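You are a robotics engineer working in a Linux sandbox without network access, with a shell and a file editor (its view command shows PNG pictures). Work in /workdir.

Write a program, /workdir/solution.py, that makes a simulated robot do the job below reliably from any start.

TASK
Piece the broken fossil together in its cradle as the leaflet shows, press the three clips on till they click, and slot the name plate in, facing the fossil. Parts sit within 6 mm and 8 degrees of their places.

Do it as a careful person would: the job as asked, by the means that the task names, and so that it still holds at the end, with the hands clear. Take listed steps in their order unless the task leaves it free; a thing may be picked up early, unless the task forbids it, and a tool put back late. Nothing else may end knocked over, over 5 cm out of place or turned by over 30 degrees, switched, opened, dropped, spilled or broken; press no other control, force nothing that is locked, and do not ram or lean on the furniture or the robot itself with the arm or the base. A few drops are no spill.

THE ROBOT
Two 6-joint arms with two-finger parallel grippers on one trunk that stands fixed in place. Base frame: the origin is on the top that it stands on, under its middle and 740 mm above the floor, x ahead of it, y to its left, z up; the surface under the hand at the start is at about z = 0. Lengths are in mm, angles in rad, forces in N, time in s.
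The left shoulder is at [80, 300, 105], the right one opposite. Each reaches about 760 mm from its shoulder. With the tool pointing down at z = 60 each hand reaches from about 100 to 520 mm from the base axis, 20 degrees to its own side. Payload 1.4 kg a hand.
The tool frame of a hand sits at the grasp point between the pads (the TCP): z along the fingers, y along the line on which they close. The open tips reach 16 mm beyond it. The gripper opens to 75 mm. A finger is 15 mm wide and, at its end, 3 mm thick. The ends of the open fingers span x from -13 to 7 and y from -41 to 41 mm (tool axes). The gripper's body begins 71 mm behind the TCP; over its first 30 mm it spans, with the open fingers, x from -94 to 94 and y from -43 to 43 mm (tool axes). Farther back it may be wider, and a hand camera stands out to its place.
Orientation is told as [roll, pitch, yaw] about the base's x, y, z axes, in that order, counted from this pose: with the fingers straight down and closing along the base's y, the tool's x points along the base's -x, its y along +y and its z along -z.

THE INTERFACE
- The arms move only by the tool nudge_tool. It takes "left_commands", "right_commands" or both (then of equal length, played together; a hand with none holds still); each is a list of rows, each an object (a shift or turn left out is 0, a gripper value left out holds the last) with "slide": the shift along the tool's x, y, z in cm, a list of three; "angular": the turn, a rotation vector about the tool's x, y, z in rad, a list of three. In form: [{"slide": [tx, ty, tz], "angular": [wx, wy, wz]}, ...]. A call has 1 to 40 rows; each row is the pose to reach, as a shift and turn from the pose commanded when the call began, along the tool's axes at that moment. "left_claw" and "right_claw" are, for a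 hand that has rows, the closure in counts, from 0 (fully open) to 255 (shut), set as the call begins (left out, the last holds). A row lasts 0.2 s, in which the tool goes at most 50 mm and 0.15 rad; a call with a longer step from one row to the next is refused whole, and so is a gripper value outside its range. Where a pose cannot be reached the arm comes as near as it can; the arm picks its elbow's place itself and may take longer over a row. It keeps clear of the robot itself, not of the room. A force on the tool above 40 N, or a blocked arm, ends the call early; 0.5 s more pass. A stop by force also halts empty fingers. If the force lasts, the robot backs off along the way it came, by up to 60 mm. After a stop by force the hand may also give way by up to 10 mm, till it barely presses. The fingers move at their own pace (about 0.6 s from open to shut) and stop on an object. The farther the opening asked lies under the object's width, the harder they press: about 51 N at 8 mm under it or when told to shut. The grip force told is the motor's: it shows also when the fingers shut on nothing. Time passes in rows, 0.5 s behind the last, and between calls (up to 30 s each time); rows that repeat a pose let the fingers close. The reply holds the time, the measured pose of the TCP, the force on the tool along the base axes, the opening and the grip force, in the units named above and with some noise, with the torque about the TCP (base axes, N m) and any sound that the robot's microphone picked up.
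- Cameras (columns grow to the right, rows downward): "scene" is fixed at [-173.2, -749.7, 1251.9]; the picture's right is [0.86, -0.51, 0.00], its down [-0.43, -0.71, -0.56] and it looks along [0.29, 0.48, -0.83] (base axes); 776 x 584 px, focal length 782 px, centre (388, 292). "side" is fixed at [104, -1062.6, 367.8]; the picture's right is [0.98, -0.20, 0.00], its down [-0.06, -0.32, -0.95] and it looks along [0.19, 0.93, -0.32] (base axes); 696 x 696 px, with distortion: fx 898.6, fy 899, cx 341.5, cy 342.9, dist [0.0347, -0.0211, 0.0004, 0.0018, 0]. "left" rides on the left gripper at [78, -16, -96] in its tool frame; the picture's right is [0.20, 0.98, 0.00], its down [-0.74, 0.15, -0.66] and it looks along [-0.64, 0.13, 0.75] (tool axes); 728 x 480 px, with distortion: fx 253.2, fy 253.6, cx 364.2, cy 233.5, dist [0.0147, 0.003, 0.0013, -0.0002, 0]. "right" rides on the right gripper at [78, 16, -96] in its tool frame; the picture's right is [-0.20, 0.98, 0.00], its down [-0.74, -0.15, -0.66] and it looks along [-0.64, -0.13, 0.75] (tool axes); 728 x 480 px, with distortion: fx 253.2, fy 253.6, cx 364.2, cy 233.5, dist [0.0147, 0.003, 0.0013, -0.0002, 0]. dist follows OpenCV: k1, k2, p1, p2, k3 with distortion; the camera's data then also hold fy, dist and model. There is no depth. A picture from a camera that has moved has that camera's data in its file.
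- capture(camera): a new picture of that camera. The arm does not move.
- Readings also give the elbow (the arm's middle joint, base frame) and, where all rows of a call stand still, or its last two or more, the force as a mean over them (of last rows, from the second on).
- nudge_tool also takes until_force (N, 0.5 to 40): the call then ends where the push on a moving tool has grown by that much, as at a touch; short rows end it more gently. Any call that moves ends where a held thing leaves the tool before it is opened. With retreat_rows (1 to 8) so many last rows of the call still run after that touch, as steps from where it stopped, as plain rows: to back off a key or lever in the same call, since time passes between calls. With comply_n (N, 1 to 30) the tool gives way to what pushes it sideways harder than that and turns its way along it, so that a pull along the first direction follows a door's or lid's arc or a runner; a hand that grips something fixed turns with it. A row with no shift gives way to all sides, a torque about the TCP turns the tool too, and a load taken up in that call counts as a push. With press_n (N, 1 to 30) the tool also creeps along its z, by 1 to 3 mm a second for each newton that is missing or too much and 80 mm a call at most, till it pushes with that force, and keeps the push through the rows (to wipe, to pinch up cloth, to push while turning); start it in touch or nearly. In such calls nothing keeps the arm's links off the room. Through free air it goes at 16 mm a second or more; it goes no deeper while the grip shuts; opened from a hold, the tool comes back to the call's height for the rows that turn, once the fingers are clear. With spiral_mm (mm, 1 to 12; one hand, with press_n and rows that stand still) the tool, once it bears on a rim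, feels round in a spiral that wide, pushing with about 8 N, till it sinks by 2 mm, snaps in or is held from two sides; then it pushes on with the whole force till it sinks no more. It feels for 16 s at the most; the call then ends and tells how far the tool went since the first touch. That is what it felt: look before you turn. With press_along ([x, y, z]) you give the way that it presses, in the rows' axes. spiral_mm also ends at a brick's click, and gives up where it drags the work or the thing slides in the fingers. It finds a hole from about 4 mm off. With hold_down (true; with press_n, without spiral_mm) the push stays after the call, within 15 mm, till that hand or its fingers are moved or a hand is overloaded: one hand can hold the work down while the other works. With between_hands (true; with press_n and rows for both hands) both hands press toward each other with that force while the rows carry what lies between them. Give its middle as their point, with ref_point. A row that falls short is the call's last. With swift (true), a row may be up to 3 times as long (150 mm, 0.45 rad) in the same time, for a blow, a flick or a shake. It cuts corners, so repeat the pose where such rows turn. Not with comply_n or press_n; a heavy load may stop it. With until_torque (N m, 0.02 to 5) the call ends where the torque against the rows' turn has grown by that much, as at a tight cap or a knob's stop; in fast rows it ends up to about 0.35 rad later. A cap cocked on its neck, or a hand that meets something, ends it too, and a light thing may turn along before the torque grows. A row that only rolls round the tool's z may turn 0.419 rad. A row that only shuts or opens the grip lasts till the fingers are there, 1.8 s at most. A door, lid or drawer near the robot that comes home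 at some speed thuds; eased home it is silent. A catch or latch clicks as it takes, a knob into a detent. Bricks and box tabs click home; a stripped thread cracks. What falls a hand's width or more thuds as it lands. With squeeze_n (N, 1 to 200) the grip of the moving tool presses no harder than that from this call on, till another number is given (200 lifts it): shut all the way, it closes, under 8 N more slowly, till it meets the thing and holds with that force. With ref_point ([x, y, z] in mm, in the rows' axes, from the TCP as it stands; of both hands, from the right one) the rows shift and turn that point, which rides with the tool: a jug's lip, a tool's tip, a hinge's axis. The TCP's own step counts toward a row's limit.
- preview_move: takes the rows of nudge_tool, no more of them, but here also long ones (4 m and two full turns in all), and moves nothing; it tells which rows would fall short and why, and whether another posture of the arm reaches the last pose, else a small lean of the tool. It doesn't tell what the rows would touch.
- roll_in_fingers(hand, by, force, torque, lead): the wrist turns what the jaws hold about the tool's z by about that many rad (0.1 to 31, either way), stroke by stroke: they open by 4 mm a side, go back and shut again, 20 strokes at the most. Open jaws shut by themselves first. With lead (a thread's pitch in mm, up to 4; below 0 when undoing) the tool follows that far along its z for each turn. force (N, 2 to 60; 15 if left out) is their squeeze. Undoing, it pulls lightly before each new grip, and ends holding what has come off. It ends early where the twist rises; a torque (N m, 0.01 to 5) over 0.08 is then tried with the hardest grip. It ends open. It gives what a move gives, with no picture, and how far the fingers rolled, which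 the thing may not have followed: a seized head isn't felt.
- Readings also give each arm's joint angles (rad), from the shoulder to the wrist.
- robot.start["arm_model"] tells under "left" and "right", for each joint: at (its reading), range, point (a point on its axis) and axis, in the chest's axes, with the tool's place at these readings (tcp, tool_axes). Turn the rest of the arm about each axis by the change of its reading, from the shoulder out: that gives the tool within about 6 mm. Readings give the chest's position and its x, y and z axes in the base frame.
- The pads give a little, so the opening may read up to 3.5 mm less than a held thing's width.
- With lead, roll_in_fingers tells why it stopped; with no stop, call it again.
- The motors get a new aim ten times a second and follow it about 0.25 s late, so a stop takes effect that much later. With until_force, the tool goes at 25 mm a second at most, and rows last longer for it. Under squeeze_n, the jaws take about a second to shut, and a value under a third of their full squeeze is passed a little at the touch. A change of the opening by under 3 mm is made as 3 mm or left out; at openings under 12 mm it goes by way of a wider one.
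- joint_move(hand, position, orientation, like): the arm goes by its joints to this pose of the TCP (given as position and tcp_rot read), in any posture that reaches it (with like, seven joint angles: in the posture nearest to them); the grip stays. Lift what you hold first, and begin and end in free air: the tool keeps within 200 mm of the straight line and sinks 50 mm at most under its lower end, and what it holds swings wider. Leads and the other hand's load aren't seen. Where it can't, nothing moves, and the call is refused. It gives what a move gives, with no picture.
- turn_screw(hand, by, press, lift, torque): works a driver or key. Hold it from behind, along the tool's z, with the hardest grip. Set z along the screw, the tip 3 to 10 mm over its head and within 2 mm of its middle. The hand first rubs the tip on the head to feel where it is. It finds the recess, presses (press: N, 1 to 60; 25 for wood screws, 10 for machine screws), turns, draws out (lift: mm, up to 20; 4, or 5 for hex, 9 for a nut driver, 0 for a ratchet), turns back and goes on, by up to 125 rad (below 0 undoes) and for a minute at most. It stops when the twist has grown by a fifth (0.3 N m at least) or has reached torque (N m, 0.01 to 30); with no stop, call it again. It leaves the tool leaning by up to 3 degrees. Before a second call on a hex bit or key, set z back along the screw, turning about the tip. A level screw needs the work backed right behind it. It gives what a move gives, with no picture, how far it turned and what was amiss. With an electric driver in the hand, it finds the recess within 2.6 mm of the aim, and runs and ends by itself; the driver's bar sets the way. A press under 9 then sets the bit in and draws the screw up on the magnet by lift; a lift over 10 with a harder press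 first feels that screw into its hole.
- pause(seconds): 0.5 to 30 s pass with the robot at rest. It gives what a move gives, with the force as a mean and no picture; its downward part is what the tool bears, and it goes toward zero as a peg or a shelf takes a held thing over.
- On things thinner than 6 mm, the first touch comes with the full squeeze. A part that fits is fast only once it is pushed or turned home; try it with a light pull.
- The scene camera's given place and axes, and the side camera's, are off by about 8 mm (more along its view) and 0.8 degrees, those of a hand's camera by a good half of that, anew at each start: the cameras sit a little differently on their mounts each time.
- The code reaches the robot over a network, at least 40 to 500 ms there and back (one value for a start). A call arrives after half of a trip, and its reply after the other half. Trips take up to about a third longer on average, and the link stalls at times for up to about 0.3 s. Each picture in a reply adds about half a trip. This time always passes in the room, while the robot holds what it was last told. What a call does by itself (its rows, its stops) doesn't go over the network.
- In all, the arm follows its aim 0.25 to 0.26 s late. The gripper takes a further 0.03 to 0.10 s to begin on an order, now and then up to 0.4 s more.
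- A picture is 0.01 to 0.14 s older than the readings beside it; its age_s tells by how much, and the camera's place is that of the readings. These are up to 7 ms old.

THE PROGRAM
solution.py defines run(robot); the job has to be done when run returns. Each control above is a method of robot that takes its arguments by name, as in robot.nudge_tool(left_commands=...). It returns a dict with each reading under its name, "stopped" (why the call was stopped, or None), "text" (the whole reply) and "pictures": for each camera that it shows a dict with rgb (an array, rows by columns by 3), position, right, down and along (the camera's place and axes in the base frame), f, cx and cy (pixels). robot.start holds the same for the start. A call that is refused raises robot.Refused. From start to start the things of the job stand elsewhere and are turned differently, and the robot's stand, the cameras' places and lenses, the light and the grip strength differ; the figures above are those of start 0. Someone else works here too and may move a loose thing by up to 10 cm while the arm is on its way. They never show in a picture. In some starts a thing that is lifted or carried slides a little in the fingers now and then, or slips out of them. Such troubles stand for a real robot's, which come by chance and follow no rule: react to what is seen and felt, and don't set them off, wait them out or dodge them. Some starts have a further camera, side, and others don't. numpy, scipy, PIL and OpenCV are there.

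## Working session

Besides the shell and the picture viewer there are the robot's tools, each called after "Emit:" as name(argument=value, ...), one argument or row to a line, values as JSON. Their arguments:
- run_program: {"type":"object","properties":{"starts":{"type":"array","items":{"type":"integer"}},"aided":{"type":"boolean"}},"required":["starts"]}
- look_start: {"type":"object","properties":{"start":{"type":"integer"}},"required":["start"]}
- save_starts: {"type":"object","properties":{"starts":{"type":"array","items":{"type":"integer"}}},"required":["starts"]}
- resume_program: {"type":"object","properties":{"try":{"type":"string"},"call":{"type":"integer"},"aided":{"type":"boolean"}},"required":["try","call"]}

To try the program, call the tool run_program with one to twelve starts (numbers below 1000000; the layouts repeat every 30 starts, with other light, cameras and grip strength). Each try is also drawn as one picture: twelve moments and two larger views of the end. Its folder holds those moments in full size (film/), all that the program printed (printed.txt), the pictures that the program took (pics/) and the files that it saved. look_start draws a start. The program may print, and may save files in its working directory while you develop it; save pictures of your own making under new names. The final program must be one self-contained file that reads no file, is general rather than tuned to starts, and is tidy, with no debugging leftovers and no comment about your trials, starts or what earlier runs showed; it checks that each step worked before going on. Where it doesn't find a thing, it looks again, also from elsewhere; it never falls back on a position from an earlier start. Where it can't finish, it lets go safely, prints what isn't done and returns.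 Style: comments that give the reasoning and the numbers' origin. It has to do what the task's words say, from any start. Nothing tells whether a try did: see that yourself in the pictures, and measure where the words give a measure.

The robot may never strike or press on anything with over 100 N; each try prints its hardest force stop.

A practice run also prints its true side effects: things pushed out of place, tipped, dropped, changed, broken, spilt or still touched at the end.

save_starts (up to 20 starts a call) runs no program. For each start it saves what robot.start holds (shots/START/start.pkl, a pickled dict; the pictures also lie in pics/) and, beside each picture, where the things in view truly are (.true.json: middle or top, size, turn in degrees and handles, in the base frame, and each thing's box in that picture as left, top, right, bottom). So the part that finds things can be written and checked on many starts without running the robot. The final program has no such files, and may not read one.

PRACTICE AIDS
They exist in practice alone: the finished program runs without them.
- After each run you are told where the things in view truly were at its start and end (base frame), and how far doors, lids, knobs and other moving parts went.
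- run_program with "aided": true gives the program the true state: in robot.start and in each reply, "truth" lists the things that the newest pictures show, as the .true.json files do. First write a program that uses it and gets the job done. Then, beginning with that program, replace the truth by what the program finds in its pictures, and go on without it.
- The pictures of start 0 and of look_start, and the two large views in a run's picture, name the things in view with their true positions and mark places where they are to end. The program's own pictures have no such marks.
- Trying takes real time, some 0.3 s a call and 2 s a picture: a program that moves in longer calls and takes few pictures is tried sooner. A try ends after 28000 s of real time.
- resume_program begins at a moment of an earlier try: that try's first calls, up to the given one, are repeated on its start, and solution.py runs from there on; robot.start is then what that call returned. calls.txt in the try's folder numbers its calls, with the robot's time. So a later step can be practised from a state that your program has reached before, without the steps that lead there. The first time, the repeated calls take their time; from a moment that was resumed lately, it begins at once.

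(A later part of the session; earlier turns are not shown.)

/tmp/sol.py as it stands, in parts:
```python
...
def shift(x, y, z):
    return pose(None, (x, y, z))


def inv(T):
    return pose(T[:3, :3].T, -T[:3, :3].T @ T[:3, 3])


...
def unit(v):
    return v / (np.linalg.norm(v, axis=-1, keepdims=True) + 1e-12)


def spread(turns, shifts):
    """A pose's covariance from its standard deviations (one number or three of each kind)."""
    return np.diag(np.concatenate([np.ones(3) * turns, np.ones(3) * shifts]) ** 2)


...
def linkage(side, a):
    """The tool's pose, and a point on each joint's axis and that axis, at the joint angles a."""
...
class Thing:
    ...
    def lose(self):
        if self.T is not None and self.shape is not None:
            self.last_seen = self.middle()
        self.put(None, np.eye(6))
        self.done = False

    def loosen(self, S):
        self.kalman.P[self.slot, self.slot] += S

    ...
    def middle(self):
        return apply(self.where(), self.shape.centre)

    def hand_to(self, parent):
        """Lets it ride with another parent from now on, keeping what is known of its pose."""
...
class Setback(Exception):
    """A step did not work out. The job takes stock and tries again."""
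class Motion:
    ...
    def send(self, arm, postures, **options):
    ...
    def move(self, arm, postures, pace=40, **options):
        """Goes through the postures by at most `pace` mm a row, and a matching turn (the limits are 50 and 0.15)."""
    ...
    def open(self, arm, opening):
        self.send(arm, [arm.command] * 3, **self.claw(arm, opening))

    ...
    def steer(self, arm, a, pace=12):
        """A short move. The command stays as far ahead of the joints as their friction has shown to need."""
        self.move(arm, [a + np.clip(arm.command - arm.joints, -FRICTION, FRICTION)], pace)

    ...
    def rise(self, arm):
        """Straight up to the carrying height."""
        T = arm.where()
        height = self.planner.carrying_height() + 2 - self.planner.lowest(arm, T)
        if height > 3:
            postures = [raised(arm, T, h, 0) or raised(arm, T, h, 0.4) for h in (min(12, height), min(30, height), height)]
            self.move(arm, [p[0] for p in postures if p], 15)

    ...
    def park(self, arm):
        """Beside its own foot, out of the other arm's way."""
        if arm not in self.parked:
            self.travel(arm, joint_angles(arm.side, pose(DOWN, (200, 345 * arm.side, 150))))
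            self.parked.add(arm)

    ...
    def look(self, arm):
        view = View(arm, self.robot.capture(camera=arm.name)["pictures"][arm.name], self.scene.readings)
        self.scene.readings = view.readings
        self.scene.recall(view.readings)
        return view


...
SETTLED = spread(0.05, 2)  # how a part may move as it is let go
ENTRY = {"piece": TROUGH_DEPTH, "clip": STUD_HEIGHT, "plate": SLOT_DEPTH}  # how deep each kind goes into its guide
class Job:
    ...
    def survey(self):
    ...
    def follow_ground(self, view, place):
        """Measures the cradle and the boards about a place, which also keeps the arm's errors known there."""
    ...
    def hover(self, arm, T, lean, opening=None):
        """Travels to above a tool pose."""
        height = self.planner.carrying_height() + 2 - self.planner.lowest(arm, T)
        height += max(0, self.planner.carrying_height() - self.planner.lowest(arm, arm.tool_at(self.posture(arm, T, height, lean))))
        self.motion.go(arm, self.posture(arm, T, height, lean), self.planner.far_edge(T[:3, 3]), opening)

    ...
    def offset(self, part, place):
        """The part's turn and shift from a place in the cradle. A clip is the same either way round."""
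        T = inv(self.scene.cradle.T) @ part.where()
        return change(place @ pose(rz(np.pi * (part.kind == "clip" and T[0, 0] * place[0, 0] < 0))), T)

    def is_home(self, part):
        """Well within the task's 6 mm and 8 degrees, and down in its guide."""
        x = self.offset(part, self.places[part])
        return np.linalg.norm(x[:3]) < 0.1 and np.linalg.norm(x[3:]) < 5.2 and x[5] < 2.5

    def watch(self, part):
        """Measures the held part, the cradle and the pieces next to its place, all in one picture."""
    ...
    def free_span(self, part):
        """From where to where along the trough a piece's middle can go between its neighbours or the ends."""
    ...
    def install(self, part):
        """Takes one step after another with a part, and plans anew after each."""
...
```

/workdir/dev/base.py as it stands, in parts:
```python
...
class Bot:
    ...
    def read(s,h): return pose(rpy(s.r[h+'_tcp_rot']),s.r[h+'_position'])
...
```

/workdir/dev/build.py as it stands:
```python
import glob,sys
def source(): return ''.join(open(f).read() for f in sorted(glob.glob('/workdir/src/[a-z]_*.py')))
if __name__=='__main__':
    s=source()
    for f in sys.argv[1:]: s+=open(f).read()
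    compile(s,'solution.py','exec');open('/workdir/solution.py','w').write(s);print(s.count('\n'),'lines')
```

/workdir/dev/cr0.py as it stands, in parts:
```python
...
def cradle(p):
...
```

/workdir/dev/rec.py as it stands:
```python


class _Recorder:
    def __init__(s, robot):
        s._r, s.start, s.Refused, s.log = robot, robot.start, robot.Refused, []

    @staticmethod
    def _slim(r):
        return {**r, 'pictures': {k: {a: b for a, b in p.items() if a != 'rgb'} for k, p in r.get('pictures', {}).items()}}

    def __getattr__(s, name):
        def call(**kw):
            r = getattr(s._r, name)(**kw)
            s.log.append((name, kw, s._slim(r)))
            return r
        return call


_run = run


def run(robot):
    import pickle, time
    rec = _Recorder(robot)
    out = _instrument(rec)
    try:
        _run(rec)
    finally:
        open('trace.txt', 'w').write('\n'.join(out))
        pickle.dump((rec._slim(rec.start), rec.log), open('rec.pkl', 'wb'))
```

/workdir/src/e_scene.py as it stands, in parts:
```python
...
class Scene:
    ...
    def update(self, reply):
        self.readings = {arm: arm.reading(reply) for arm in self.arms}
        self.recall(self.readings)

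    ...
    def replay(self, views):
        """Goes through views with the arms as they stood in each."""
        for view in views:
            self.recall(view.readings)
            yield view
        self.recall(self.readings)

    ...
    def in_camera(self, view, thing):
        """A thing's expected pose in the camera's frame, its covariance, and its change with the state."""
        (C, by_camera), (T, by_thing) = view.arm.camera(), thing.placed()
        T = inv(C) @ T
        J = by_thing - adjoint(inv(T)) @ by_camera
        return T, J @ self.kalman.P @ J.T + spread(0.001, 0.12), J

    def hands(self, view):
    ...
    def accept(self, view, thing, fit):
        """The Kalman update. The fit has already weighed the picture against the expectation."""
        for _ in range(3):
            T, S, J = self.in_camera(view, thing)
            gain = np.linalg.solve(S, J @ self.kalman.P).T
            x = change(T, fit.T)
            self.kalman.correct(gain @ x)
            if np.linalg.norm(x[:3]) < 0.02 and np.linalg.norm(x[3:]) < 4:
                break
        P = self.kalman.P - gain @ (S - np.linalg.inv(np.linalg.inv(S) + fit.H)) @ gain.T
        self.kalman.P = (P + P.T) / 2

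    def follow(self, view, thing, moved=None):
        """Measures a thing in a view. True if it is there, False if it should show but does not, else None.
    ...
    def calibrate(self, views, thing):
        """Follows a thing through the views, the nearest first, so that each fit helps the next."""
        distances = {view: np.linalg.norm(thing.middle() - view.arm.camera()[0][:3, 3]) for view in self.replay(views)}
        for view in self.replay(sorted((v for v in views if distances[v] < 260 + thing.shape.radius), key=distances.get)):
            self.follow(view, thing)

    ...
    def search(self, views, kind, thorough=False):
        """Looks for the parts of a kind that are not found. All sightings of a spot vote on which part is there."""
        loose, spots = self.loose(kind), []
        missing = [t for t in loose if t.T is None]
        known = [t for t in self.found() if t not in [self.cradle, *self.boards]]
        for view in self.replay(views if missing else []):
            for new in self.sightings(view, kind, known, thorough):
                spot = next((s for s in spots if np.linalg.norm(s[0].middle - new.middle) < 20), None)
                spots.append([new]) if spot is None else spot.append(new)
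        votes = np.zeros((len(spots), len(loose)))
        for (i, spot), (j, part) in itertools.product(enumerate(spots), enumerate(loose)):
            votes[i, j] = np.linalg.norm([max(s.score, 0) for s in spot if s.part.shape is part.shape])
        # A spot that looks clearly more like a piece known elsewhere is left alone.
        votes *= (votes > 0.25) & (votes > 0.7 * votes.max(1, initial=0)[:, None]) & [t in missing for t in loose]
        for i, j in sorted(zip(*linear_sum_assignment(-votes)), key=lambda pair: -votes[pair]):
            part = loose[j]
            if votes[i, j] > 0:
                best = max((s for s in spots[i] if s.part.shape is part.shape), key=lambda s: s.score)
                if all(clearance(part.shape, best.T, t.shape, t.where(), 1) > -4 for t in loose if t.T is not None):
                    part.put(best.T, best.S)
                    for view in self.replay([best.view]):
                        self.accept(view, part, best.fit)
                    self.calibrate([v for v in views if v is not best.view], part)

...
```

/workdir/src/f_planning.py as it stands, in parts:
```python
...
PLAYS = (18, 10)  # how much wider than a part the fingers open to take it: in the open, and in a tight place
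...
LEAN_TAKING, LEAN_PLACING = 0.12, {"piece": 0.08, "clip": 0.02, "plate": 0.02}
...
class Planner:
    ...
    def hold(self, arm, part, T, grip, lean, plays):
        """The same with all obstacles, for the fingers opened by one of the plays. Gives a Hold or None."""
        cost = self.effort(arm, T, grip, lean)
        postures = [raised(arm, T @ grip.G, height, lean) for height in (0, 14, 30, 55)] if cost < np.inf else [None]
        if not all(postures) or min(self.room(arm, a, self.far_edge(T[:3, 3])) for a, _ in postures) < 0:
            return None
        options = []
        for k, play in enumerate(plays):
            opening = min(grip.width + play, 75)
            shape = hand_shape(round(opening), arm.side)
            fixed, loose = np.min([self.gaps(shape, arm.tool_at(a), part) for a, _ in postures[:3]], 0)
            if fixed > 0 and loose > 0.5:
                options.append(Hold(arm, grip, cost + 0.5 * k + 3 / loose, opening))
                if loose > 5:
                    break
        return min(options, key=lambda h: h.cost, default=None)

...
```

```bash
cd /workdir && python - <<'E'
import re
def sub(f,a,b):
    s=open(f).read(); assert s.count(a)==1,(f,a,s.count(a)); open(f,'w').write(s.replace(a,b))
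sub('src/e_scene.py','''        missing = [t for t in loose if t.T is None]
        known''','''        missing = [t for t in loose if t.T is None]
        if not missing:
            return
        known''')
sub('src/e_scene.py','self.replay(views if missing else [])','self.replay(views)')
sub('src/e_scene.py','''        return T, J @ self.kalman.P @ J.T + spread(0.001, 0.12), J
''','''        # Light and blur make a thing look up to a pixel larger or smaller, and so nearer or farther.
        ray = inv(T)[:3, 3] - thing.shape.centre
        ray = np.r_[0, 0, 0, ray] * np.linalg.norm(ray) / (view.focal[0] * thing.shape.radius)
        return T, J @ self.kalman.P @ J.T + spread(0.001, 0.12) + np.outer(ray, ray), J
''')
sub('src/e_scene.py','np.linalg.norm(x[3:]) < 4:','np.linalg.norm(x[3:]) < 8:')
sub('src/f_planning.py','if fixed > 0 and loose > 0.5:','if fixed > (-2.5 if part.parent is arm else 0) and loose > 0.5:')
E
cat > dev/x1.py <<'E'


def _insert(self, part, goal):
    scene, motion, arm = self.scene, self.motion, part.parent
    nominal = inv(scene.cradle.T) @ goal
    entry, lean = ENTRY[part.kind], LEAN_PLACING[part.kind]

    def place():
        if part.kind != "piece":
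            return nominal
        low, high = self.free_span(part)
        return shift(max(high - 2.2, (low + high) / 2) - nominal[0, 3], 0, 0) @ nominal

    def posture(height, along=0.0, across=0.0):
        T = scene.cradle.T @ shift(along, across, 0) @ place()
        return self.posture(arm, T @ inv(part.T), height, lean, T[:3, 3])

    self.hover(arm, goal @ inv(part.T), lean)
    self.watch(part)
    motion.move(arm, [posture(26 if part.kind == "piece" else entry + 12)], 12)
    self.watch(part)
    off = (0, 1.8 * (-1) ** self.n) if part.kind != "clip" else ((0, 0), (1.5, 0), (0, -2))[scene.clips.index(part)]
    self.n += 1
    for _ in range(3):
        motion.move(arm, [posture(entry + 4, *off)], 6)
        self.watch(part)
        motion.steer(arm, posture(entry + 2.5, *off))
        motion.steer(arm, posture(entry - 2, *off), 3)
        self.watch(part)
        R = linkage(arm.side, arm.command)[0][:3, :3]
        down = R.T @ unit(linkage(arm.side, posture(0))[0][:3, 3] - linkage(arm.side, posture(5))[0][:3, 3])
        reply = self.robot.nudge_tool(**{arm.name + "_commands": [{"slide": [0, 0, 0]}] * 2}, press_n=25 if part.kind == "clip" else 6, spiral_mm=4, press_along=down.tolist())
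        scene.update(reply)
        print("SPIRAL", reply["stopped"], [l for l in reply["text"].split("\n") if not l.startswith(("left", "right", "chest"))], reply[arm.name + "_contact_force"])
        self.watch(part)
        motion.send(arm, [arm.command] * 2)
        print("after", np.round(arm.joints - arm.command, 4), self.robot.log[-1][2][arm.name + "_contact_force"])
        arm.command = arm.joints
        if self.offset(part, place())[5] < entry - 2.5:
            break
        motion.move(arm, [posture(entry + 25)], 8)
        print("lifted", np.round(arm.joints - arm.command, 4))
        arm.command = arm.joints
    else:
        raise LookupError(f"the {part.name} does not go in")
    part.hand_to(scene.cradle)
    motion.open(arm, max(part.grip.width + PLAYS[1], 16))
    part.loosen(spread(0.02, 1))
    motion.rise(arm)
    print("lifted", np.round(arm.joints - arm.command, 4))
    arm.command = arm.joints
    view = motion.look(arm)
    self.follow_ground(view, part.middle())
    if scene.cradle.T is None or not scene.follow(view, part, SETTLED):
        part.lose()
        raise Setback(f"the {part.name} is not where it was let go")
    part.done = self.is_home(part)


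def _jobrun(self):
    self.n = 0
    self.survey()
    s = self.scene
    for part in [s.pieces[8], s.pieces[7], s.pieces[6]] + s.clips + [s.plate]:
        try:
            self.install(part)
        except LookupError as e:
            print("Stop", e)
            if isinstance(part.parent, Arm):
                break
    for arm in s.arms:
        self.motion.park(arm)


def _grasp(self, arm, part, grip, old=Job.grasp):
    self.motion.look(arm)
    old(self, arm, part, grip)
    self.motion.look(arm)


Job.insert, Job.run, Job.grasp = _insert, _jobrun, _grasp
E
python dev/build.py dev/x1.py dev/trace.py dev/rec.py
```

```text
1945 lines
```

Emit:
run_program(
  starts=[16,4,7,3],
  aided=true,
)

```text
start 16: the program ran to its end; ended at 504 s after 292 calls; force stops 0; side effects: fos piece6 is still touched; picture: runs/012_start16/film.png
truly, at the start (base frame, mm): fossil cradle middle [301.0, 19.0, 18.0], turned 13.0 degrees; fossil piece middle [328.0, 207.0, 20.0], turned -79.0 degrees; fossil piece middle [263.0, -264.0, 20.0], turned 125.0 degrees; fossil piece middle [281.0, 269.0, 20.0], turned 114.0 degrees; fossil piece middle [263.0, 196.0, 20.0], turned 172.0 degrees; fossil piece middle [410.0, -301.0, 20.0], turned -77.0 degrees; fossil piece middle [234.0, 336.0, 20.0], turned -98.0 degrees; fossil piece middle [415.0, 180.0, 20.0], turned 87.0 degrees; fossil piece middle [326.0, -312.0, 20.0], turned -54.0 degrees; fossil piece middle [343.0, 280.0, 20.0], turned 41.0 degrees; name plate middle [415.0, -408.0, 32.0], turned -95.0 degrees; bridge clip middle [192.0, -400.0, 21.0], turned -158.0 degrees; bridge clip middle [284.0, -393.0, 25.0], turned 175.0 degrees; bridge clip middle [365.0, -400.0, 15.0], turned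 20.0 degrees; shard board middle [328.0, 260.0, 6.0], turned -91.0 degrees; clip board middle [325.0, -350.0, 9.0], turned -95.0 degrees
truly, at the end (base frame, mm): fossil cradle middle [301.0, 19.0, 18.0], turned 14.0 degrees; fossil piece middle [328.0, 207.0, 20.0], turned -79.0 degrees; fossil piece middle [263.0, -264.0, 20.0], turned 125.0 degrees; fossil piece middle [281.0, 269.0, 20.0], turned 114.0 degrees; fossil piece middle [263.0, 196.0, 20.0], turned 172.0 degrees; fossil piece middle [410.0, -301.0, 20.0], turned -77.0 degrees; fossil piece middle [234.0, 336.0, 20.0], turned -98.0 degrees; fossil piece middle [205.0, 334.0, 114.0], turned 0.0 degrees; fossil piece middle [393.0, 28.0, 40.0], turned -55.0 degrees; fossil piece middle [424.0, 40.0, 37.0], turned 14.0 degrees; name plate middle [415.0, -408.0, 32.0], turned -95.0 degrees; bridge clip middle [191.0, -400.0, 21.0], turned -158.0 degrees; bridge clip middle [284.0, -393.0, 25.0], turned 175.0 degrees; bridge clip middle [364.0, -400.0, 15.0], turned 17.0 degrees; shard board middle [328.0, 260.0, 6.0], turned -91.0 degrees; clip board middle [325.0, -350.0, 9.0], turned -95.0 degrees
ow the measured one'] [-0.1, -0.1, 1.1]
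145 after [-0.0121  0.0143  0.0065  0.0191  0.0256  0.0159] [0.2, -0.2, -0.8]
147 lifted [ 0.0011 -0.0011  0.0139 -0.0168  0.0019  0.0008]
170 SPIRAL None ['time_s: 281.9', 'the left tool went since the first touch: [-0.7, 0.7, -3.3]'] [-0.3, -1.8, 5.0]
172 after [-0.0053 -0.0283  0.0733 -0.0657  0.0024  0.0014] [-2.0, -0.1, 5.8]
174 lifted [ 0.0051  0.0321  0.0192 -0.027   0.0022 -0.0063]
197 SPIRAL None ['time_s: 323.2', 'the left tool went since the first touch: [0.2, 0.1, -0.1]'] [-4.6, 4.7, 7.9]
199 after [ 0.0004  0.0684 -0.0987  0.1018  0.0037 -0.0068] [-4.3, 3.7, 7.6]
200 lifted [-0.002   0.0308  0.0514 -0.0588  0.0051 -0.0011]
206 SPIRAL None ['time_s: 347.7', 'the left tool went since the first touch: [0.6, 0.0, -0.2]'] [-1.1, -0.4, 8.0]
208 after [-0.0045  0.0041  0.0012 -0.0667 -0.0417 -0.0044] [-3.5, 1.8, 7.0]
209 lifted [-0.0069  0.0266  0.0381 -0.0874 -0.0004  0.0204]
215 SPIRAL None ['time_s: 371.8', 'the left tool went since the first touch: [-0.7, 0.5, -3.7]'] [0.5, -0.7, 8.0]
217 after [-0.0039  0.0071  0.012  -0.008   0.0102  0.0005] [1.3, -0.8, 8.4]
219 lifted [-0.0007  0.0136  0.0468 -0.0746  0.0181  0.0105]
242 SPIRAL None ['time_s: 413.0', 'the left tool went since the first touch: [0.4, -1.0, -4.4]'] [-4.3, 0.0, 5.7]
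244 after [-0.0055 -0.0407  0.0795 -0.0484 -0.0362  0.0024] [-4.1, -1.9, 5.9]
246 lifted [ 0.0134  0.0256  0.0333 -0.0466  0.0354 -0.0076]
269 SPIRAL stopped in row 2 (left hand): it sank and bears again, or is held from two sides; the commanded pose is now the measured one ['time_s: 448.1', 'the left tool went since the first touch: [-4.0, -7.3, -16.0]', 'stopped in row 2 (left hand): it sank and bears again, or is held from two sides; the commanded pose is now the measured one'] [0.7, 0.0, -0.9]
271 after [ 0.0059  0.0074 -0.045   0.0538 -0.016  -0.0081] [0.7, -1.2, -0.1]
272 lifted [-0.0003  0.0173  0.0047 -0.015  -0.0031  0.0023]
278 SPIRAL None ['time_s: 472.7', 'the left tool went since the first touch: [0.9, -0.1, -0.3]'] [-1.7, 1.5, 6.3]
280 after [ 0.0068 -0.0228  0.0193 -0.0213 -0.012  -0.0188] [-1.2, 1.9, 7.0]
281 lifted [-0.0044  0.0206  0.0411 -0.0537  0.0135  0.0134]
287 SPIRAL None ['time_s: 496.4', 'the left tool went since the first touch: [0.8, 0.2, 0.6]'] [-7.8, 7.5, 5.6]
289 after [ 0.0027  0.0651 -0.1018  0.0895  0.0065 -0.0116] [-3.7, 4.1, 6.7]
290 lifted [ 0.0032  0.0397  0.0333 -0.0489 -0.0055  0.006 ]
290 Stop the piece 3 from the wide end does not go in

start 4: the program ran to its end; ended at 468 s after 280 calls; force stops 0; side effects: none; picture: runs/012_start4/film.png
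truly, at the start (base frame, mm): fossil cradle middle [278.0, 103.0, 18.0], turned -154.0 degrees; fossil piece middle [308.0, 315.0, 20.0], turned 63.0 degrees; fossil piece middle [332.0, -264.0, 20.0], turned 58.0 degrees; fossil piece middle [380.0, 442.0, 20.0], turned 138.0 degrees; fossil piece middle [235.0, 330.0, 20.0], turned -79.0 degrees; fossil piece middle [411.0, -178.0, 20.0], turned -72.0 degrees; fossil piece middle [253.0, 415.0, 20.0], turned -127.0 degrees; fossil piece middle [402.0, 330.0, 20.0], turned 133.0 degrees; fossil piece middle [331.0, -199.0, 20.0], turned -66.0 degrees; fossil piece middle [314.0, 420.0, 20.0], turned 177.0 degrees; name plate middle [425.0, -285.0, 32.0], turned -90.0 degrees; bridge clip middle [276.0, -348.0, 21.0], turned 131.0 degrees; bridge clip middle [153.0, -174.0, 6.0], turned -175.0 degrees; bridge clip middle [462.0, -265.0, 21.0], turned -162.0 degrees; clip board middle [330.0, -235.0, 9.0], turned -90.0 degrees; shard board middle [337.0, 368.0, 6.0], turned -89.0 degrees
truly, at the end (base frame, mm): fossil cradle middle [278.0, 102.0, 18.0], turned -154.0 degrees; fossil piece middle [308.0, 315.0, 20.0], turned 63.0 degrees; fossil piece middle [332.0, -264.0, 20.0], turned 58.0 degrees; fossil piece middle [380.0, 442.0, 20.0], turned 138.0 degrees; fossil piece middle [235.0, 330.0, 20.0], turned -79.0 degrees; fossil piece middle [411.0, -178.0, 20.0], turned -72.0 degrees; fossil piece middle [253.0, 415.0, 20.0], turned -127.0 degrees; fossil piece middle [220.0, 83.0, 37.0], turned -154.0 degrees; fossil piece middle [194.0, 71.0, 37.0], turned -154.0 degrees; fossil piece middle [165.0, 57.0, 37.0], turned -154.0 degrees; name plate middle [302.0, 53.0, 49.0], turned -154.0 degrees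; bridge clip middle [191.0, 69.0, 42.0], turned -154.0 degrees; bridge clip middle [358.0, 150.0, 42.0], turned 26.0 degrees; bridge clip middle [274.0, 110.0, 42.0], turned 26.0 degrees; shard board middle [337.0, 368.0, 6.0], turned -89.0 degrees; clip board middle [330.0, -235.0, 9.0], turned -90.0 degrees
6.7]
119 after [ 0.005   0.0189 -0.0178  0.0178 -0.0298 -0.0114] [-2.2, 2.8, 5.7]
121 lifted [-0.0048  0.0253  0.0254 -0.0721  0.0248  0.0087]
164 SPIRAL stopped in row 2 (right hand): it sank and bears again, or is held from two sides; the commanded pose is now the measured one ['time_s: 278.7', 'the right tool went since the first touch: [-0.5, -0.4, -1.0]', 'heard: snap', 'stopped in row 2 (right hand): it sank and bears again, or is held from two sides; the commanded pose is now the measured one'] [-1.2, 0.4, 0.1]
166 after [ 0.002   0.0106  0.0057  0.0022 -0.02   -0.007 ] [-0.4, 0.0, 2.1]
168 lifted [ 0.0014  0.0025  0.0069 -0.0131  0.0001 -0.0015]
172 Trying again: the clip 2 is not where it was.
194 SPIRAL stopped in row 2 (right hand): it sank and bears again, or is held from two sides; the commanded pose is now the measured one ['time_s: 325.7', 'the right tool went since the first touch: [0.1, -0.5, -1.1]', 'heard: snap', 'stopped in row 2 (right hand): it sank and bears again, or is held from two sides; the commanded pose is now the measured one'] [0.8, 1.0, 0.0]
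196 after [-0.0086 -0.0213  0.0645 -0.0554  0.0091  0.0001] [-0.1, 0.7, 1.6]
198 lifted [ 0.0009 -0.0043  0.0151 -0.0151 -0.001   0.0001]
235 SPIRAL None ['time_s: 396.6', 'the left tool went since the first touch: [-0.2, -0.3, -0.6]'] [-0.9, 0.3, 8.9]
237 after [ 0.0007 -0.0065  0.0028  0.0015  0.0352  0.0063] [-1.2, 0.3, 9.1]
238 lifted [ 0.0035  0.0319  0.0354 -0.0696 -0.0171 -0.004 ]
244 SPIRAL stopped in row 2 (left hand): it sank and bears again, or is held from two sides; the commanded pose is now the measured one ['time_s: 417.0', 'the left tool went since the first touch: [-0.2, -0.3, -0.8]', 'heard: snap', 'stopped in row 2 (left hand): it sank and bears again, or is held from two sides; the commanded pose is now the measured one'] [0.0, 1.7, 1.1]
246 after [-0.0066  0.0015  0.0188 -0.0249  0.0009  0.0106] [-0.2, 0.4, 1.2]
248 lifted [ 0.0009  0.008   0.0027 -0.0066 -0.0005 -0.0006]
273 SPIRAL stopped in row 2 (right hand): it sank and bears again, or is held from two sides; the commanded pose is now the measured one ['time_s: 457.7', 'the right tool went since the first touch: [0.8, 2.4, -9.6]', 'stopped in row 2 (right hand): it sank and bears again, or is held from two sides; the commanded pose is now the measured one'] [-0.2, -0.4, 0.2]
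275 after [-0.0017  0.0082  0.0355 -0.0472  0.0007  0.0027] [0.4, 0.8, -0.6]
277 lifted [ 0.0005  0.0024  0.0101 -0.0105  0.0007  0.0011]

start 7: the program ran to its end; ended at 224 s after 102 calls; force stops 0; side effects: fos piece8 is still touched; picture: runs/012_start7/film.png
truly, at the start (base frame, mm): fossil cradle middle [385.0, -128.0, 18.0], turned -96.0 degrees; fossil piece middle [275.0, 252.0, 20.0], turned -94.0 degrees; fossil piece middle [234.0, -357.0, 20.0], turned 60.0 degrees; fossil piece middle [437.0, 246.0, 20.0], turned 0.0 degrees; fossil piece middle [258.0, 117.0, 20.0], turned 20.0 degrees; fossil piece middle [412.0, -371.0, 20.0], turned -69.0 degrees; fossil piece middle [222.0, 270.0, 20.0], turned -178.0 degrees; fossil piece middle [411.0, 133.0, 20.0], turned 73.0 degrees; fossil piece middle [330.0, -375.0, 20.0], turned -63.0 degrees; fossil piece middle [343.0, 220.0, 20.0], turned -20.0 degrees; name plate middle [432.0, -476.0, 32.0], turned -87.0 degrees; bridge clip middle [230.0, -515.0, 21.0], turned -55.0 degrees; bridge clip middle [354.0, -434.0, 15.0], turned 86.0 degrees; bridge clip middle [391.0, -520.0, 21.0], turned -159.0 degrees; shard board middle [321.0, 188.0, 6.0], turned -98.0 degrees; clip board middle [335.0, -432.0, 9.0], turned -87.0 degrees
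truly, at the end (base frame, mm): fossil cradle middle [432.0, -136.0, 18.0], turned -97.0 degrees; fossil piece middle [275.0, 252.0, 20.0], turned -94.0 degrees; fossil piece middle [234.0, -357.0, 20.0], turned 60.0 degrees; fossil piece middle [437.0, 246.0, 20.0], turned 0.0 degrees; fossil piece middle [258.0, 117.0, 20.0], turned 20.0 degrees; fossil piece middle [412.0, -371.0, 20.0], turned -69.0 degrees; fossil piece middle [222.0, 270.0, 20.0], turned -178.0 degrees; fossil piece middle [411.0, 133.0, 20.0], turned 73.0 degrees; fossil piece middle [330.0, -375.0, 20.0], turned -63.0 degrees; fossil piece middle [198.0, -342.0, 143.0], turned -2.0 degrees; name plate middle [432.0, -476.0, 32.0], turned -87.0 degrees; bridge clip middle [230.0, -515.0, 21.0], turned -55.0 degrees; bridge clip middle [354.0, -434.0, 15.0], turned 86.0 degrees; bridge clip middle [391.0, -520.0, 21.0], turned -159.0 degrees; clip board middle [335.0, -432.0, 9.0], turned -87.0 degrees; shard board middle [321.0, 188.0, 6.0], turned -98.0 degrees
79 SPIRAL None ['time_s: 161.9', 'the right tool went since the first touch: [-0.4, -0.4, 1.3]'] [-3.0, -0.2, 8.7]
81 after [-0.0413  0.032  -0.0389  0.0397  0.0541  0.0634] [-1.9, 0.7, 7.6]
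82 lifted [-0.0067  0.0361  0.0289 -0.0517 -0.0474 -0.0145]
88 SPIRAL None ['time_s: 188.4', 'the right tool went since the first touch: [0.3, -0.2, -0.2]'] [0.1, 0.7, 7.9]
90 after [-0.0227 -0.0534  0.0729 -0.122   0.0345  0.0163] [-0.6, -0.6, 7.8]
91 lifted [-0.0018  0.0289  0.0323  0.0002 -0.0339  0.0025]
97 SPIRAL None ['time_s: 214.9', 'the right tool went since the first touch: [0.5, -0.3, -0.4]'] [0.5, 0.9, 7.0]
99 after [-0.028  -0.0282  0.046  -0.0652  0.0264  0.0502] [-0.8, 0.7, 6.8]
100 lifted [-0.0075  0.0279  0.0295 -0.0101 -0.0315 -0.0101]
100 Stop the piece 1 from the wide end does not go in

start 3: the program ran to its end; ended at 151 s after 77 calls; force stops 0; side effects: fos piece8 is still touched; picture: runs/012_start3/film.png
truly, at the start (base frame, mm): fossil cradle middle [296.0, -171.0, 18.0], turned -155.0 degrees; fossil piece middle [305.0, 93.0, 20.0], turned 175.0 degrees; fossil piece middle [242.0, -414.0, 20.0], turned -111.0 degrees; fossil piece middle [412.0, 165.0, 20.0], turned -151.0 degrees; fossil piece middle [237.0, 206.0, 20.0], turned 122.0 degrees; fossil piece middle [388.0, -389.0, 20.0], turned 177.0 degrees; fossil piece middle [229.0, 137.0, 20.0], turned 176.0 degrees; fossil piece middle [385.0, 54.0, 20.0], turned -91.0 degrees; fossil piece middle [305.0, -411.0, 20.0], turned -157.0 degrees; fossil piece middle [317.0, 165.0, 20.0], turned -111.0 degrees; name plate middle [417.0, -524.0, 32.0], turned -91.0 degrees; bridge clip middle [217.0, -526.0, 15.0], turned 8.0 degrees; bridge clip middle [227.0, -608.0, 6.0], turned -97.0 degrees; bridge clip middle [356.0, -549.0, 15.0], turned -99.0 degrees; clip board middle [323.0, -471.0, 9.0], turned -91.0 degrees; shard board middle [310.0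, 115.0, 6.0], turned -97.0 degrees
truly, at the end (base frame, mm): fossil cradle middle [296.0, -171.0, 18.0], turned -155.0 degrees; fossil piece middle [305.0, 93.0, 20.0], turned 175.0 degrees; fossil piece middle [242.0, -414.0, 20.0], turned -111.0 degrees; fossil piece middle [412.0, 165.0, 20.0], turned -151.0 degrees; fossil piece middle [237.0, 206.0, 20.0], turned 122.0 degrees; fossil piece middle [388.0, -389.0, 20.0], turned 177.0 degrees; fossil piece middle [229.0, 137.0, 20.0], turned 176.0 degrees; fossil piece middle [385.0, 54.0, 20.0], turned -91.0 degrees; fossil piece middle [305.0, -411.0, 20.0], turned -157.0 degrees; fossil piece middle [204.0, -342.0, 132.0], turned 179.0 degrees; name plate middle [417.0, -524.0, 32.0], turned -91.0 degrees; bridge clip middle [217.0, -526.0, 15.0], turned 8.0 degrees; bridge clip middle [227.0, -608.0, 6.0], turned -97.0 degrees; bridge clip middle [356.0, -549.0, 15.0], turned -99.0 degrees; clip board middle [323.0, -471.0, 9.0], turned -91.0 degrees; shard board middle [310.0, 115.0, 6.0], turned -97.0 degrees
55 SPIRAL None ['time_s: 107.0'] [-0.7, 0.9, -1.3]
57 after [ 0.0407  0.0412 -0.2011  0.1628  0.0007 -0.0091] [-0.2, 0.8, -0.2]
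58 lifted [ 0.0157  0.0169 -0.0797  0.053   0.0081  0.0147]
64 SPIRAL None ['time_s: 126.6'] [-0.2, 0.3, 0.1]
66 after [ 0.038   0.0385 -0.1994  0.1623  0.0061 -0.0003] [0.0, 0.4, -1.0]
67 lifted [ 0.0117  0.0155 -0.0786  0.0529  0.0109  0.0184]
73 SPIRAL None ['time_s: 145.9'] [-1.1, -0.2, -0.8]
75 after [ 0.035   0.0395 -0.1992  0.162   0.0127  0.0073] [0.1, 0.4, -0.7]
76 lifted [ 0.0102  0.0174 -0.0787  0.0527  0.0119  0.0188]
76 Stop the piece 1 from the wide end does not go in
```

```bash
cd /workdir && sed -n '/==== INSTALL clip 1/,$p' runs/012_start4/trace.txt | grep -v "TEXT\|see board\|see cradle True\|PRINT after\|PRINT lifted\|see piece" | cut -c1-175
```

```text
122 ==== INSTALL clip 1 t=215
122 STEP ('home', 'right', np.float64(0.8), '[0.00 0.00 -1.00]', '[0.0 0.0 40.2]', '[198 68 26]')
122 PICK clip 1
126     see clip 1 True 0.66 L441 [-1.2 0.4 0.6][-1.5 -1.5 -1.0] 
128     see clip 1 True 0.66 0.70 L469 [-0.7 0.2 -0.1][-0.0 -0.5 -0.9] 
129     steer miss [0.0 -1.3 1.8] F [-0.6 0.1 0.6]
130     steer miss [-0.6 -0.5 0.2] F [-0.3 0.5 0.9]
133   grasp off [-0.0 0.2 -0.2][0.7 0.1 -0.3] width 9.9 of 10.1
135     see clip 1 True 0.73 0.75 L365 [2.5 1.8 0.1][-0.3 2.8 5.4] inhand [2.5 1.8 0.1][-0.3 2.6 5.2]
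135 STEP ('down', 'right', np.float64(3.2), '[0.03 -0.04 -1.00]', '[-0.8 -0.7 35.3]', '[262 -198 9]')
135 SET_DOWN clip 1
137     see clip 1 True 0.72 0.75 L385 [-0.2 0.0 -0.0][0.1 0.5 1.0] inhand [-0.2 0.0 0.0][0.1 0.5 1.0]
137     see clip 3 True 0.61 0.62 L429 [0.2 0.1 0.0][0.4 1.5 -0.4] 
139     see clip 1 True 0.73 0.74 L389 [-0.3 0.0 0.0][-0.0 0.3 -0.1] inhand [-0.3 0.0 0.0][-0.0 0.3 -0.1]
140     press 2.5 miss [-0.5 -2.1 3.2] [0.5 -0.7 0.1] F [0.3 0.3 3.0]
140 RELEASE clip 1
143 STEP ('home', 'right', np.float64(0.8), '[0.00 0.00 -1.00]', '[0.0 0.0 40.2]', '[198 68 26]')
143 PICK clip 1
145     see clip 3 True 0.62 0.63 L456 [0.0 0.1 0.0][0.3 0.2 -0.2] 
145     see clip 1 True 0.77 L454 [-0.0 0.9 0.0][-0.8 -0.2 0.9] 
147     see clip 1 True 0.72 0.75 L477 [-0.1 0.3 0.0][-0.3 0.4 0.4] 
148     steer miss [0.8 -1.4 -0.9] F [0.3 -0.4 -0.3]
149     steer miss [-1.4 -0.5 -0.9] F [1.0 -0.1 0.6]
152   grasp off [0.2 -0.1 -0.1][-0.0 -1.5 0.9] width 9.9 of 10.1
154     see clip 1 True 0.74 0.74 L361 [0.3 -1.6 0.3][1.1 1.2 -0.5] inhand [0.3 -1.6 0.3][1.0 1.2 -0.5]
154 STEP ('home', 'right', np.float64(0.4), '[-0.03 -0.00 -1.00]', '[0.1 -0.8 39.8]', '[198 68 26]')
154 INSERT clip 1
156     see clip 1 True 0.68 0.70 L367 [0.1 0.3 -0.0][-0.2 0.2 -0.2] inhand [0.1 0.3 -0.0][-0.2 0.2 -0.2]
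156   OFFSET [0.1 0.5 -0.6][-3.0 0.3 45.6]
158     see clip 1 True 0.71 0.71 L365 [0.2 0.1 -0.1][-0.0 0.1 -0.0] inhand [0.2 0.1 -0.1][-0.0 0.1 -0.0]
158   OFFSET [0.8 0.1 -0.3][-1.7 1.6 17.6]
160     see clip 1 True 0.73 0.69 L362 [-0.2 0.1 -0.0][-0.0 -0.2 -0.1] inhand [-0.2 0.1 -0.0][-0.0 -0.2 -0.1]
160   OFFSET [0.4 -0.1 -0.3][-1.3 0.8 10.7]
161     steer miss [0.2 -0.6 -1.0] F [0.2 1.3 0.1]
162     steer miss [-0.4 -1.2 1.5] F [0.7 1.3 1.6]
163     see clip 1 True 0.72 0.66 L359 [-0.1 0.0 -0.0][-0.0 -0.1 -0.1] inhand [-0.1 0.0 -0.0][-0.0 -0.1 -0.1]
163   OFFSET [0.1 -0.1 0.1][-0.7 0.6 5.4]
164 PRINT SPIRAL stopped in row 2 (right hand): it sank and bears again, or is held from two sides; the commanded pose is now the measured one ['time_s: 278.7', 'the right too
165     see clip 1 True 0.72 0.71 L350 [-0.4 0.0 -0.0][-0.0 -0.2 -0.0] inhand [-0.4 0.0 -0.0][-0.0 -0.2 -0.0]
165   OFFSET [0.3 0.1 -0.1][-0.1 0.7 0.6]
169     see clip 1 True 0.71 0.74 L459 [0.6 0.2 -0.1][-1.0 0.8 0.9] 
169   HOME clip 1 True [0.9 0.5 -0.1][0.1 2.3 1.3]
169 ==== INSTALL clip 2 t=283
169 STEP ('home', 'right', np.float64(1.1), '[0.00 -0.25 -0.97]', '[0.0 4.0 41.3]', '[283 106 26]')
169 PICK clip 2
172     see clip 2 False 0.50 L456  
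172 PRINT Trying again: the clip 2 is not where it was.
172 STEP ('home', 'right', np.float64(1.1), '[0.00 -0.25 -0.97]', '[0.0 4.0 41.3]', '[283 106 26]')
172 PICK clip 2
175     see clip 2 True 0.74 L440 [-0.4 0.3 0.2][-0.1 0.6 -0.6] 
177     see clip 2 True 0.76 0.75 L459 [-0.1 0.0 -0.1][-0.2 0.0 -0.2] 
178     steer miss [0.7 -1.3 0.0] F [1.5 -0.1 0.9]
179     steer miss [-1.3 0.1 -0.5] F [-4.2 -0.8 -2.1]
182   grasp off [0.3 -0.0 -0.3][0.5 -1.2 0.5] width 9.9 of 10.1
184     see clip 2 True 0.71 0.73 L333 [-0.4 -2.0 0.4][0.9 -1.0 -0.2] inhand [-0.4 -2.0 0.4][0.9 -1.0 -0.2]
184 STEP ('home', 'right', np.float64(0.4), '[-0.04 -0.24 -0.97]', '[0.6 4.8 41.4]', '[283 106 26]')
184 INSERT clip 2
186     see clip 2 True 0.83 0.80 L306 [0.5 0.7 -0.2][-0.2 0.3 0.2] inhand [0.5 0.7 -0.2][-0.2 0.3 0.2]
186   OFFSET [0.5 0.5 -0.6][-2.3 2.3 53.2]
188     see clip 2 True 0.78 0.77 L311 [0.2 0.2 0.0][-0.1 0.2 0.1] inhand [0.2 0.2 0.0][-0.1 0.2 0.1]
188   OFFSET [0.8 -0.5 -0.1][-0.7 1.2 14.8]
190     see clip 2 True 0.80 0.78 L333 [-0.0 0.1 0.0][-0.0 0.0 -0.0] inhand [-0.0 0.1 0.0][-0.0 0.0 -0.0]
190   OFFSET [0.2 -0.7 -0.0][1.2 0.9 6.5]
191     steer miss [-0.2 -0.3 -2.1] F [1.0 1.4 -0.1]
192     steer miss [-0.6 -0.5 -0.4] F [1.5 1.8 0.5]
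193     see clip 2 True 0.79 0.76 L334 [0.1 0.1 -0.0][-0.0 0.0 -0.1] inhand [0.1 0.1 -0.0][-0.0 0.0 -0.1]
193   OFFSET [-0.0 -0.1 -0.1][0.3 0.0 3.4]
194 PRINT SPIRAL stopped in row 2 (right hand): it sank and bears again, or is held from two sides; the commanded pose is now the measured one ['time_s: 325.7', 'the right too
195     see clip 2 True 0.74 0.78 L312 [0.2 -0.1 0.0][0.0 -0.1 -0.0] inhand [0.2 -0.1 0.0][0.0 -0.1 -0.0]
195   OFFSET [-0.8 0.8 -0.3][-0.7 0.0 -0.3]
199     see clip 2 True 0.77 0.77 L439 [0.4 -0.7 0.0][-0.9 -0.2 0.5] 
199   HOME clip 2 True [-0.4 0.2 -0.2][-0.1 0.1 -0.0]
199 ==== INSTALL clip 3 t=330
199 STEP ('pass', 'right', np.float64(2.8), '[1.00 0.00 0.00]', '[-12.7 -19.0 27.8]', '[253 -7 117]')
199 PICK clip 3
201     see clip 3 True 0.65 L565 [0.0 1.3 1.2][-0.4 -0.1 -0.2] 
203     see clip 3 True 0.71 0.70 L653 [0.1 1.8 -0.5][-1.0 0.7 -0.5] 
204     steer miss [-1.0 -0.5 0.6] F [1.0 0.1 1.4]
205     steer miss [-0.1 -0.8 0.6] F [0.1 -0.1 0.3]
208   grasp off [0.3 0.4 0.0][0.8 0.2 -0.6] width 7.9 of 8.0
210     see clip 3 True 0.65 0.68 L626 [0.6 3.3 0.4][-2.4 1.4 0.4] inhand [0.6 3.3 0.4][-2.4 1.4 0.3]
210 STEP ('pass', 'right', np.float64(2.4), '[1.00 0.00 0.06]', '[-12.7 -19.1 27.0]', '[253 -7 117]')
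210 PASS_OVER clip 3
210     via 1
212     see clip 3 True 0.59 0.64 L579 [-0.0 -0.3 1.0][-0.8 0.2 -0.1] inhand [-0.0 -0.3 1.0][-0.8 0.2 -0.1]
214     see clip 3 True 0.45 0.77 L420 [-2.8 -4.1 -1.8][4.6 -3.4 1.9] inhand [-2.8 -4.0 -1.8][3.2 -2.4 1.3]
215     steer miss [-0.0 -0.2 -1.9] F [-0.3 1.3 0.1]
216     see clip 3 True 0.70 0.69 L464 [-0.1 0.3 0.0][-0.2 -0.3 0.4] inhand [-0.1 0.3 0.0][-0.1 -0.2 0.3]
217     steer miss [0.2 -1.2 1.7] F [0.9 -0.4 0.6]
218     steer miss [0.3 -0.8 -0.3] F [-0.8 -0.1 0.0]
221   grasp off [0.0 0.1 0.2][0.0 0.5 0.6] width 9.9 of 10.1
224     see clip 3 True 0.83 0.82 L373 [-0.1 -0.2 0.1][0.2 -0.8 -0.2] inhand [-0.1 -0.2 0.1][0.2 -0.7 -0.2]
224 STEP ('home', 'left', np.float64(0.4), '[-0.00 -0.00 -1.00]', '[-0.0 0.9 39.1]', '[368 144 26]')
224 INSERT clip 3
227     see clip 3 True 0.76 0.78 L353 [0.4 0.3 0.1][-0.1 0.1 -0.1] inhand [0.4 0.3 0.1][-0.1 0.1 -0.1]
227   OFFSET [0.4 1.3 -0.2][-1.6 -3.0 52.9]
229     see clip 3 True 0.78 0.74 L359 [1.1 0.0 -0.0][-0.1 0.2 -0.4] inhand [1.1 0.0 -0.0][-0.0 0.2 -0.4]
229   OFFSET [1.0 1.0 0.1][-1.6 -2.9 20.3]
231     see clip 3 True 0.73 0.69 L359 [0.5 0.0 0.0][-0.0 0.2 -0.3] inhand [0.5 0.0 0.0][-0.0 0.2 -0.3]
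231   OFFSET [0.4 0.7 0.3][-1.7 -4.5 11.8]
232     steer miss [0.9 2.2 -1.2] F [-1.3 0.7 -0.9]
233     steer miss [0.9 2.2 2.9] F [-2.5 1.9 -0.5]
234     see clip 3 True 0.72 0.70 L360 [0.1 0.1 0.0][-0.0 0.0 -0.2] inhand [0.1 0.1 0.0][-0.0 0.0 -0.2]
234   OFFSET [-0.0 0.3 0.1][-2.0 -3.8 6.8]
235 PRINT SPIRAL None ['time_s: 396.6', 'the left tool went since the first touch: [-0.2, -0.3, -0.6]'] [-0.9, 0.3, 8.9]
236     see clip 3 True 0.69 0.70 L360 [0.6 -0.0 0.0][-0.0 0.5 -0.1] inhand [0.6 -0.0 0.0][-0.0 0.5 -0.1]
236   OFFSET [-0.1 1.2 -0.2][-3.2 -4.0 6.2]
240     see clip 3 True 0.70 0.74 L363 [0.2 -0.0 0.0][0.0 0.2 0.1] inhand [0.2 -0.0 0.0][0.0 0.2 0.1]
240   OFFSET [0.1 -0.9 0.3][1.4 -1.4 8.2]
241     steer miss [-0.3 -0.1 1.1] F [1.4 0.2 -1.1]
242     steer miss [0.4 -0.8 2.1] F [1.2 -1.1 0.5]
243     see clip 3 True 0.72 0.76 L361 [0.1 -0.0 0.0][0.0 0.1 -0.0] inhand [0.1 -0.0 0.0][0.0 0.1 -0.0]
243   OFFSET [0.5 0.1 0.0][-0.2 -1.3 6.0]
244 PRINT SPIRAL stopped in row 2 (left hand): it sank and bears again, or is held from two sides; the commanded pose is now the measured one ['time_s: 417.0', 'the left tool 
245     see clip 3 True 0.70 0.78 L357 [0.0 -0.6 -0.0][0.3 -0.2 0.3] inhand [0.0 -0.6 -0.0][0.3 -0.2 0.3]
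245   OFFSET [0.4 0.3 -0.0][0.2 -0.3 0.2]
249     see clip 3 True 0.78 0.78 L415 [-0.4 0.0 0.1][-0.1 -0.5 0.4] 
249   HOME clip 3 True [-0.1 0.3 0.1][0.3 -0.3 0.1]
249 ==== INSTALL name plate t=422
249 STEP ('home', 'right', np.float64(1.1), '[-0.25 0.00 -0.97]', '[4.0 0.0 44.1]', '[309 48 26]')
249 PICK name plate
253     see name pla True 0.84 L293 [-0.3 0.4 0.1][-0.0 -0.2 -0.2] 
255     see name pla True 0.80 0.80 L310 [-0.1 -0.2 -0.0][0.1 -0.0 -0.2] 
256     steer miss [-0.2 0.0 3.6] F [0.0 0.1 0.6]
257     steer miss [-0.6 0.5 -0.3] F [1.0 0.3 1.0]
260   grasp off [-0.1 -0.2 0.3][-0.4 0.6 0.4] width 3.3 of 3.8
262     see name pla True 0.88 0.90 L282 [-0.2 -0.5 0.0][0.7 0.0 -1.2] inhand [-0.2 -0.5 0.0][0.7 -0.0 -1.2]
262 STEP ('home', 'right', np.float64(0.4), '[-0.26 0.00 -0.97]', '[3.3 -0.1 42.4]', '[309 48 26]')
262 INSERT name plate
265     see name pla True 0.90 0.91 L310 [-0.1 -0.2 -0.0][-0.2 0.0 -0.4] inhand [-0.1 -0.2 -0.0][-0.1 0.0 -0.4]
265   OFFSET [-0.4 -0.0 -0.2][-2.2 0.3 53.8]
267     see name pla True 0.88 0.88 L309 [-0.1 -0.2 0.0][-0.1 -0.0 -0.3] inhand [-0.1 -0.2 0.0][-0.1 -0.0 -0.3]
267   OFFSET [-0.0 -0.7 -0.2][-1.1 1.1 20.0]
269     see name pla True 0.88 0.89 L308 [-0.0 -0.1 -0.0][-0.1 0.0 -0.3] inhand [-0.0 -0.1 -0.0][-0.1 0.0 -0.2]
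269   OFFSET [0.2 -0.7 -0.3][-0.2 2.5 11.1]
270     steer miss [0.4 -0.1 0.9] F [0.2 1.8 0.2]
271     steer miss [1.1 -1.1 1.0] F [-1.9 -3.1 -1.2]
272     see name pla True 0.89 0.90 L301 [-0.0 -0.5 -0.1][0.3 0.0 -0.4] inhand [-0.0 -0.5 -0.1][0.3 0.0 -0.4]
272   OFFSET [0.1 -0.4 -0.0][-0.2 2.4 7.6]
273 PRINT SPIRAL stopped in row 2 (right hand): it sank and bears again, or is held from two sides; the commanded pose is now the measured one ['time_s: 457.7', 'the right too
274     see name pla True 0.77 0.79 L202 [0.0 -0.6 -0.0][0.2 0.0 0.3] inhand [0.0 -0.6 -0.0][0.2 0.0 0.3]
274   OFFSET [-0.4 -0.3 0.2][-2.3 -0.0 -3.4]
278     see name pla True 0.87 0.89 L322 [0.5 1.3 0.3][-0.7 -0.3 1.1] 
278   HOME name plate True [0.1 1.0 0.5][-2.5 -0.2 -2.6]
280 END piece 1 from the wide end True [0.4 1.7 0.4][-2.0 -0.2 0.2]
280 END piece 2 from the wide end True [-1.0 1.4 0.1][-3.9 -0.6 0.2]
280 END piece 3 from the wide end True [0.9 0.8 -0.5][-4.0 0.3 0.4]
280 END piece 4 from the wide end False [0.3 0.1 27.5][-143.6 -285.3 -17.1]
280 END piece 5 from the wide end False [0.0 0.2 82.5][2.8 319.9 -17.3]
280 END piece 6 from the wide end False [-0.2 -0.5 75.0][-26.9 -218.2 -17.2]
280 END piece 7 from the wide end False [0.0 0.1 -67.6][-175.7 -254.6 -17.0]
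280 END piece 8 from the wide end False [0.7 -4.2 -147.4][204.3 360.9 -16.6]
280 END piece 9 from the wide end False [-0.0 0.0 -142.8][7.3 -168.6 -17.1]
280 END clip 1 True [0.9 0.5 -0.1][0.1 2.3 1.2]
280 END clip 2 True [-0.4 0.2 -0.2][-0.2 0.1 -0.1]
280 END clip 3 True [-0.1 0.3 0.1][0.3 -0.3 0.1]
280 END name plate True [0.1 1.0 0.5][-2.5 -0.2 -2.6]
280 CPU 39.13136478
```

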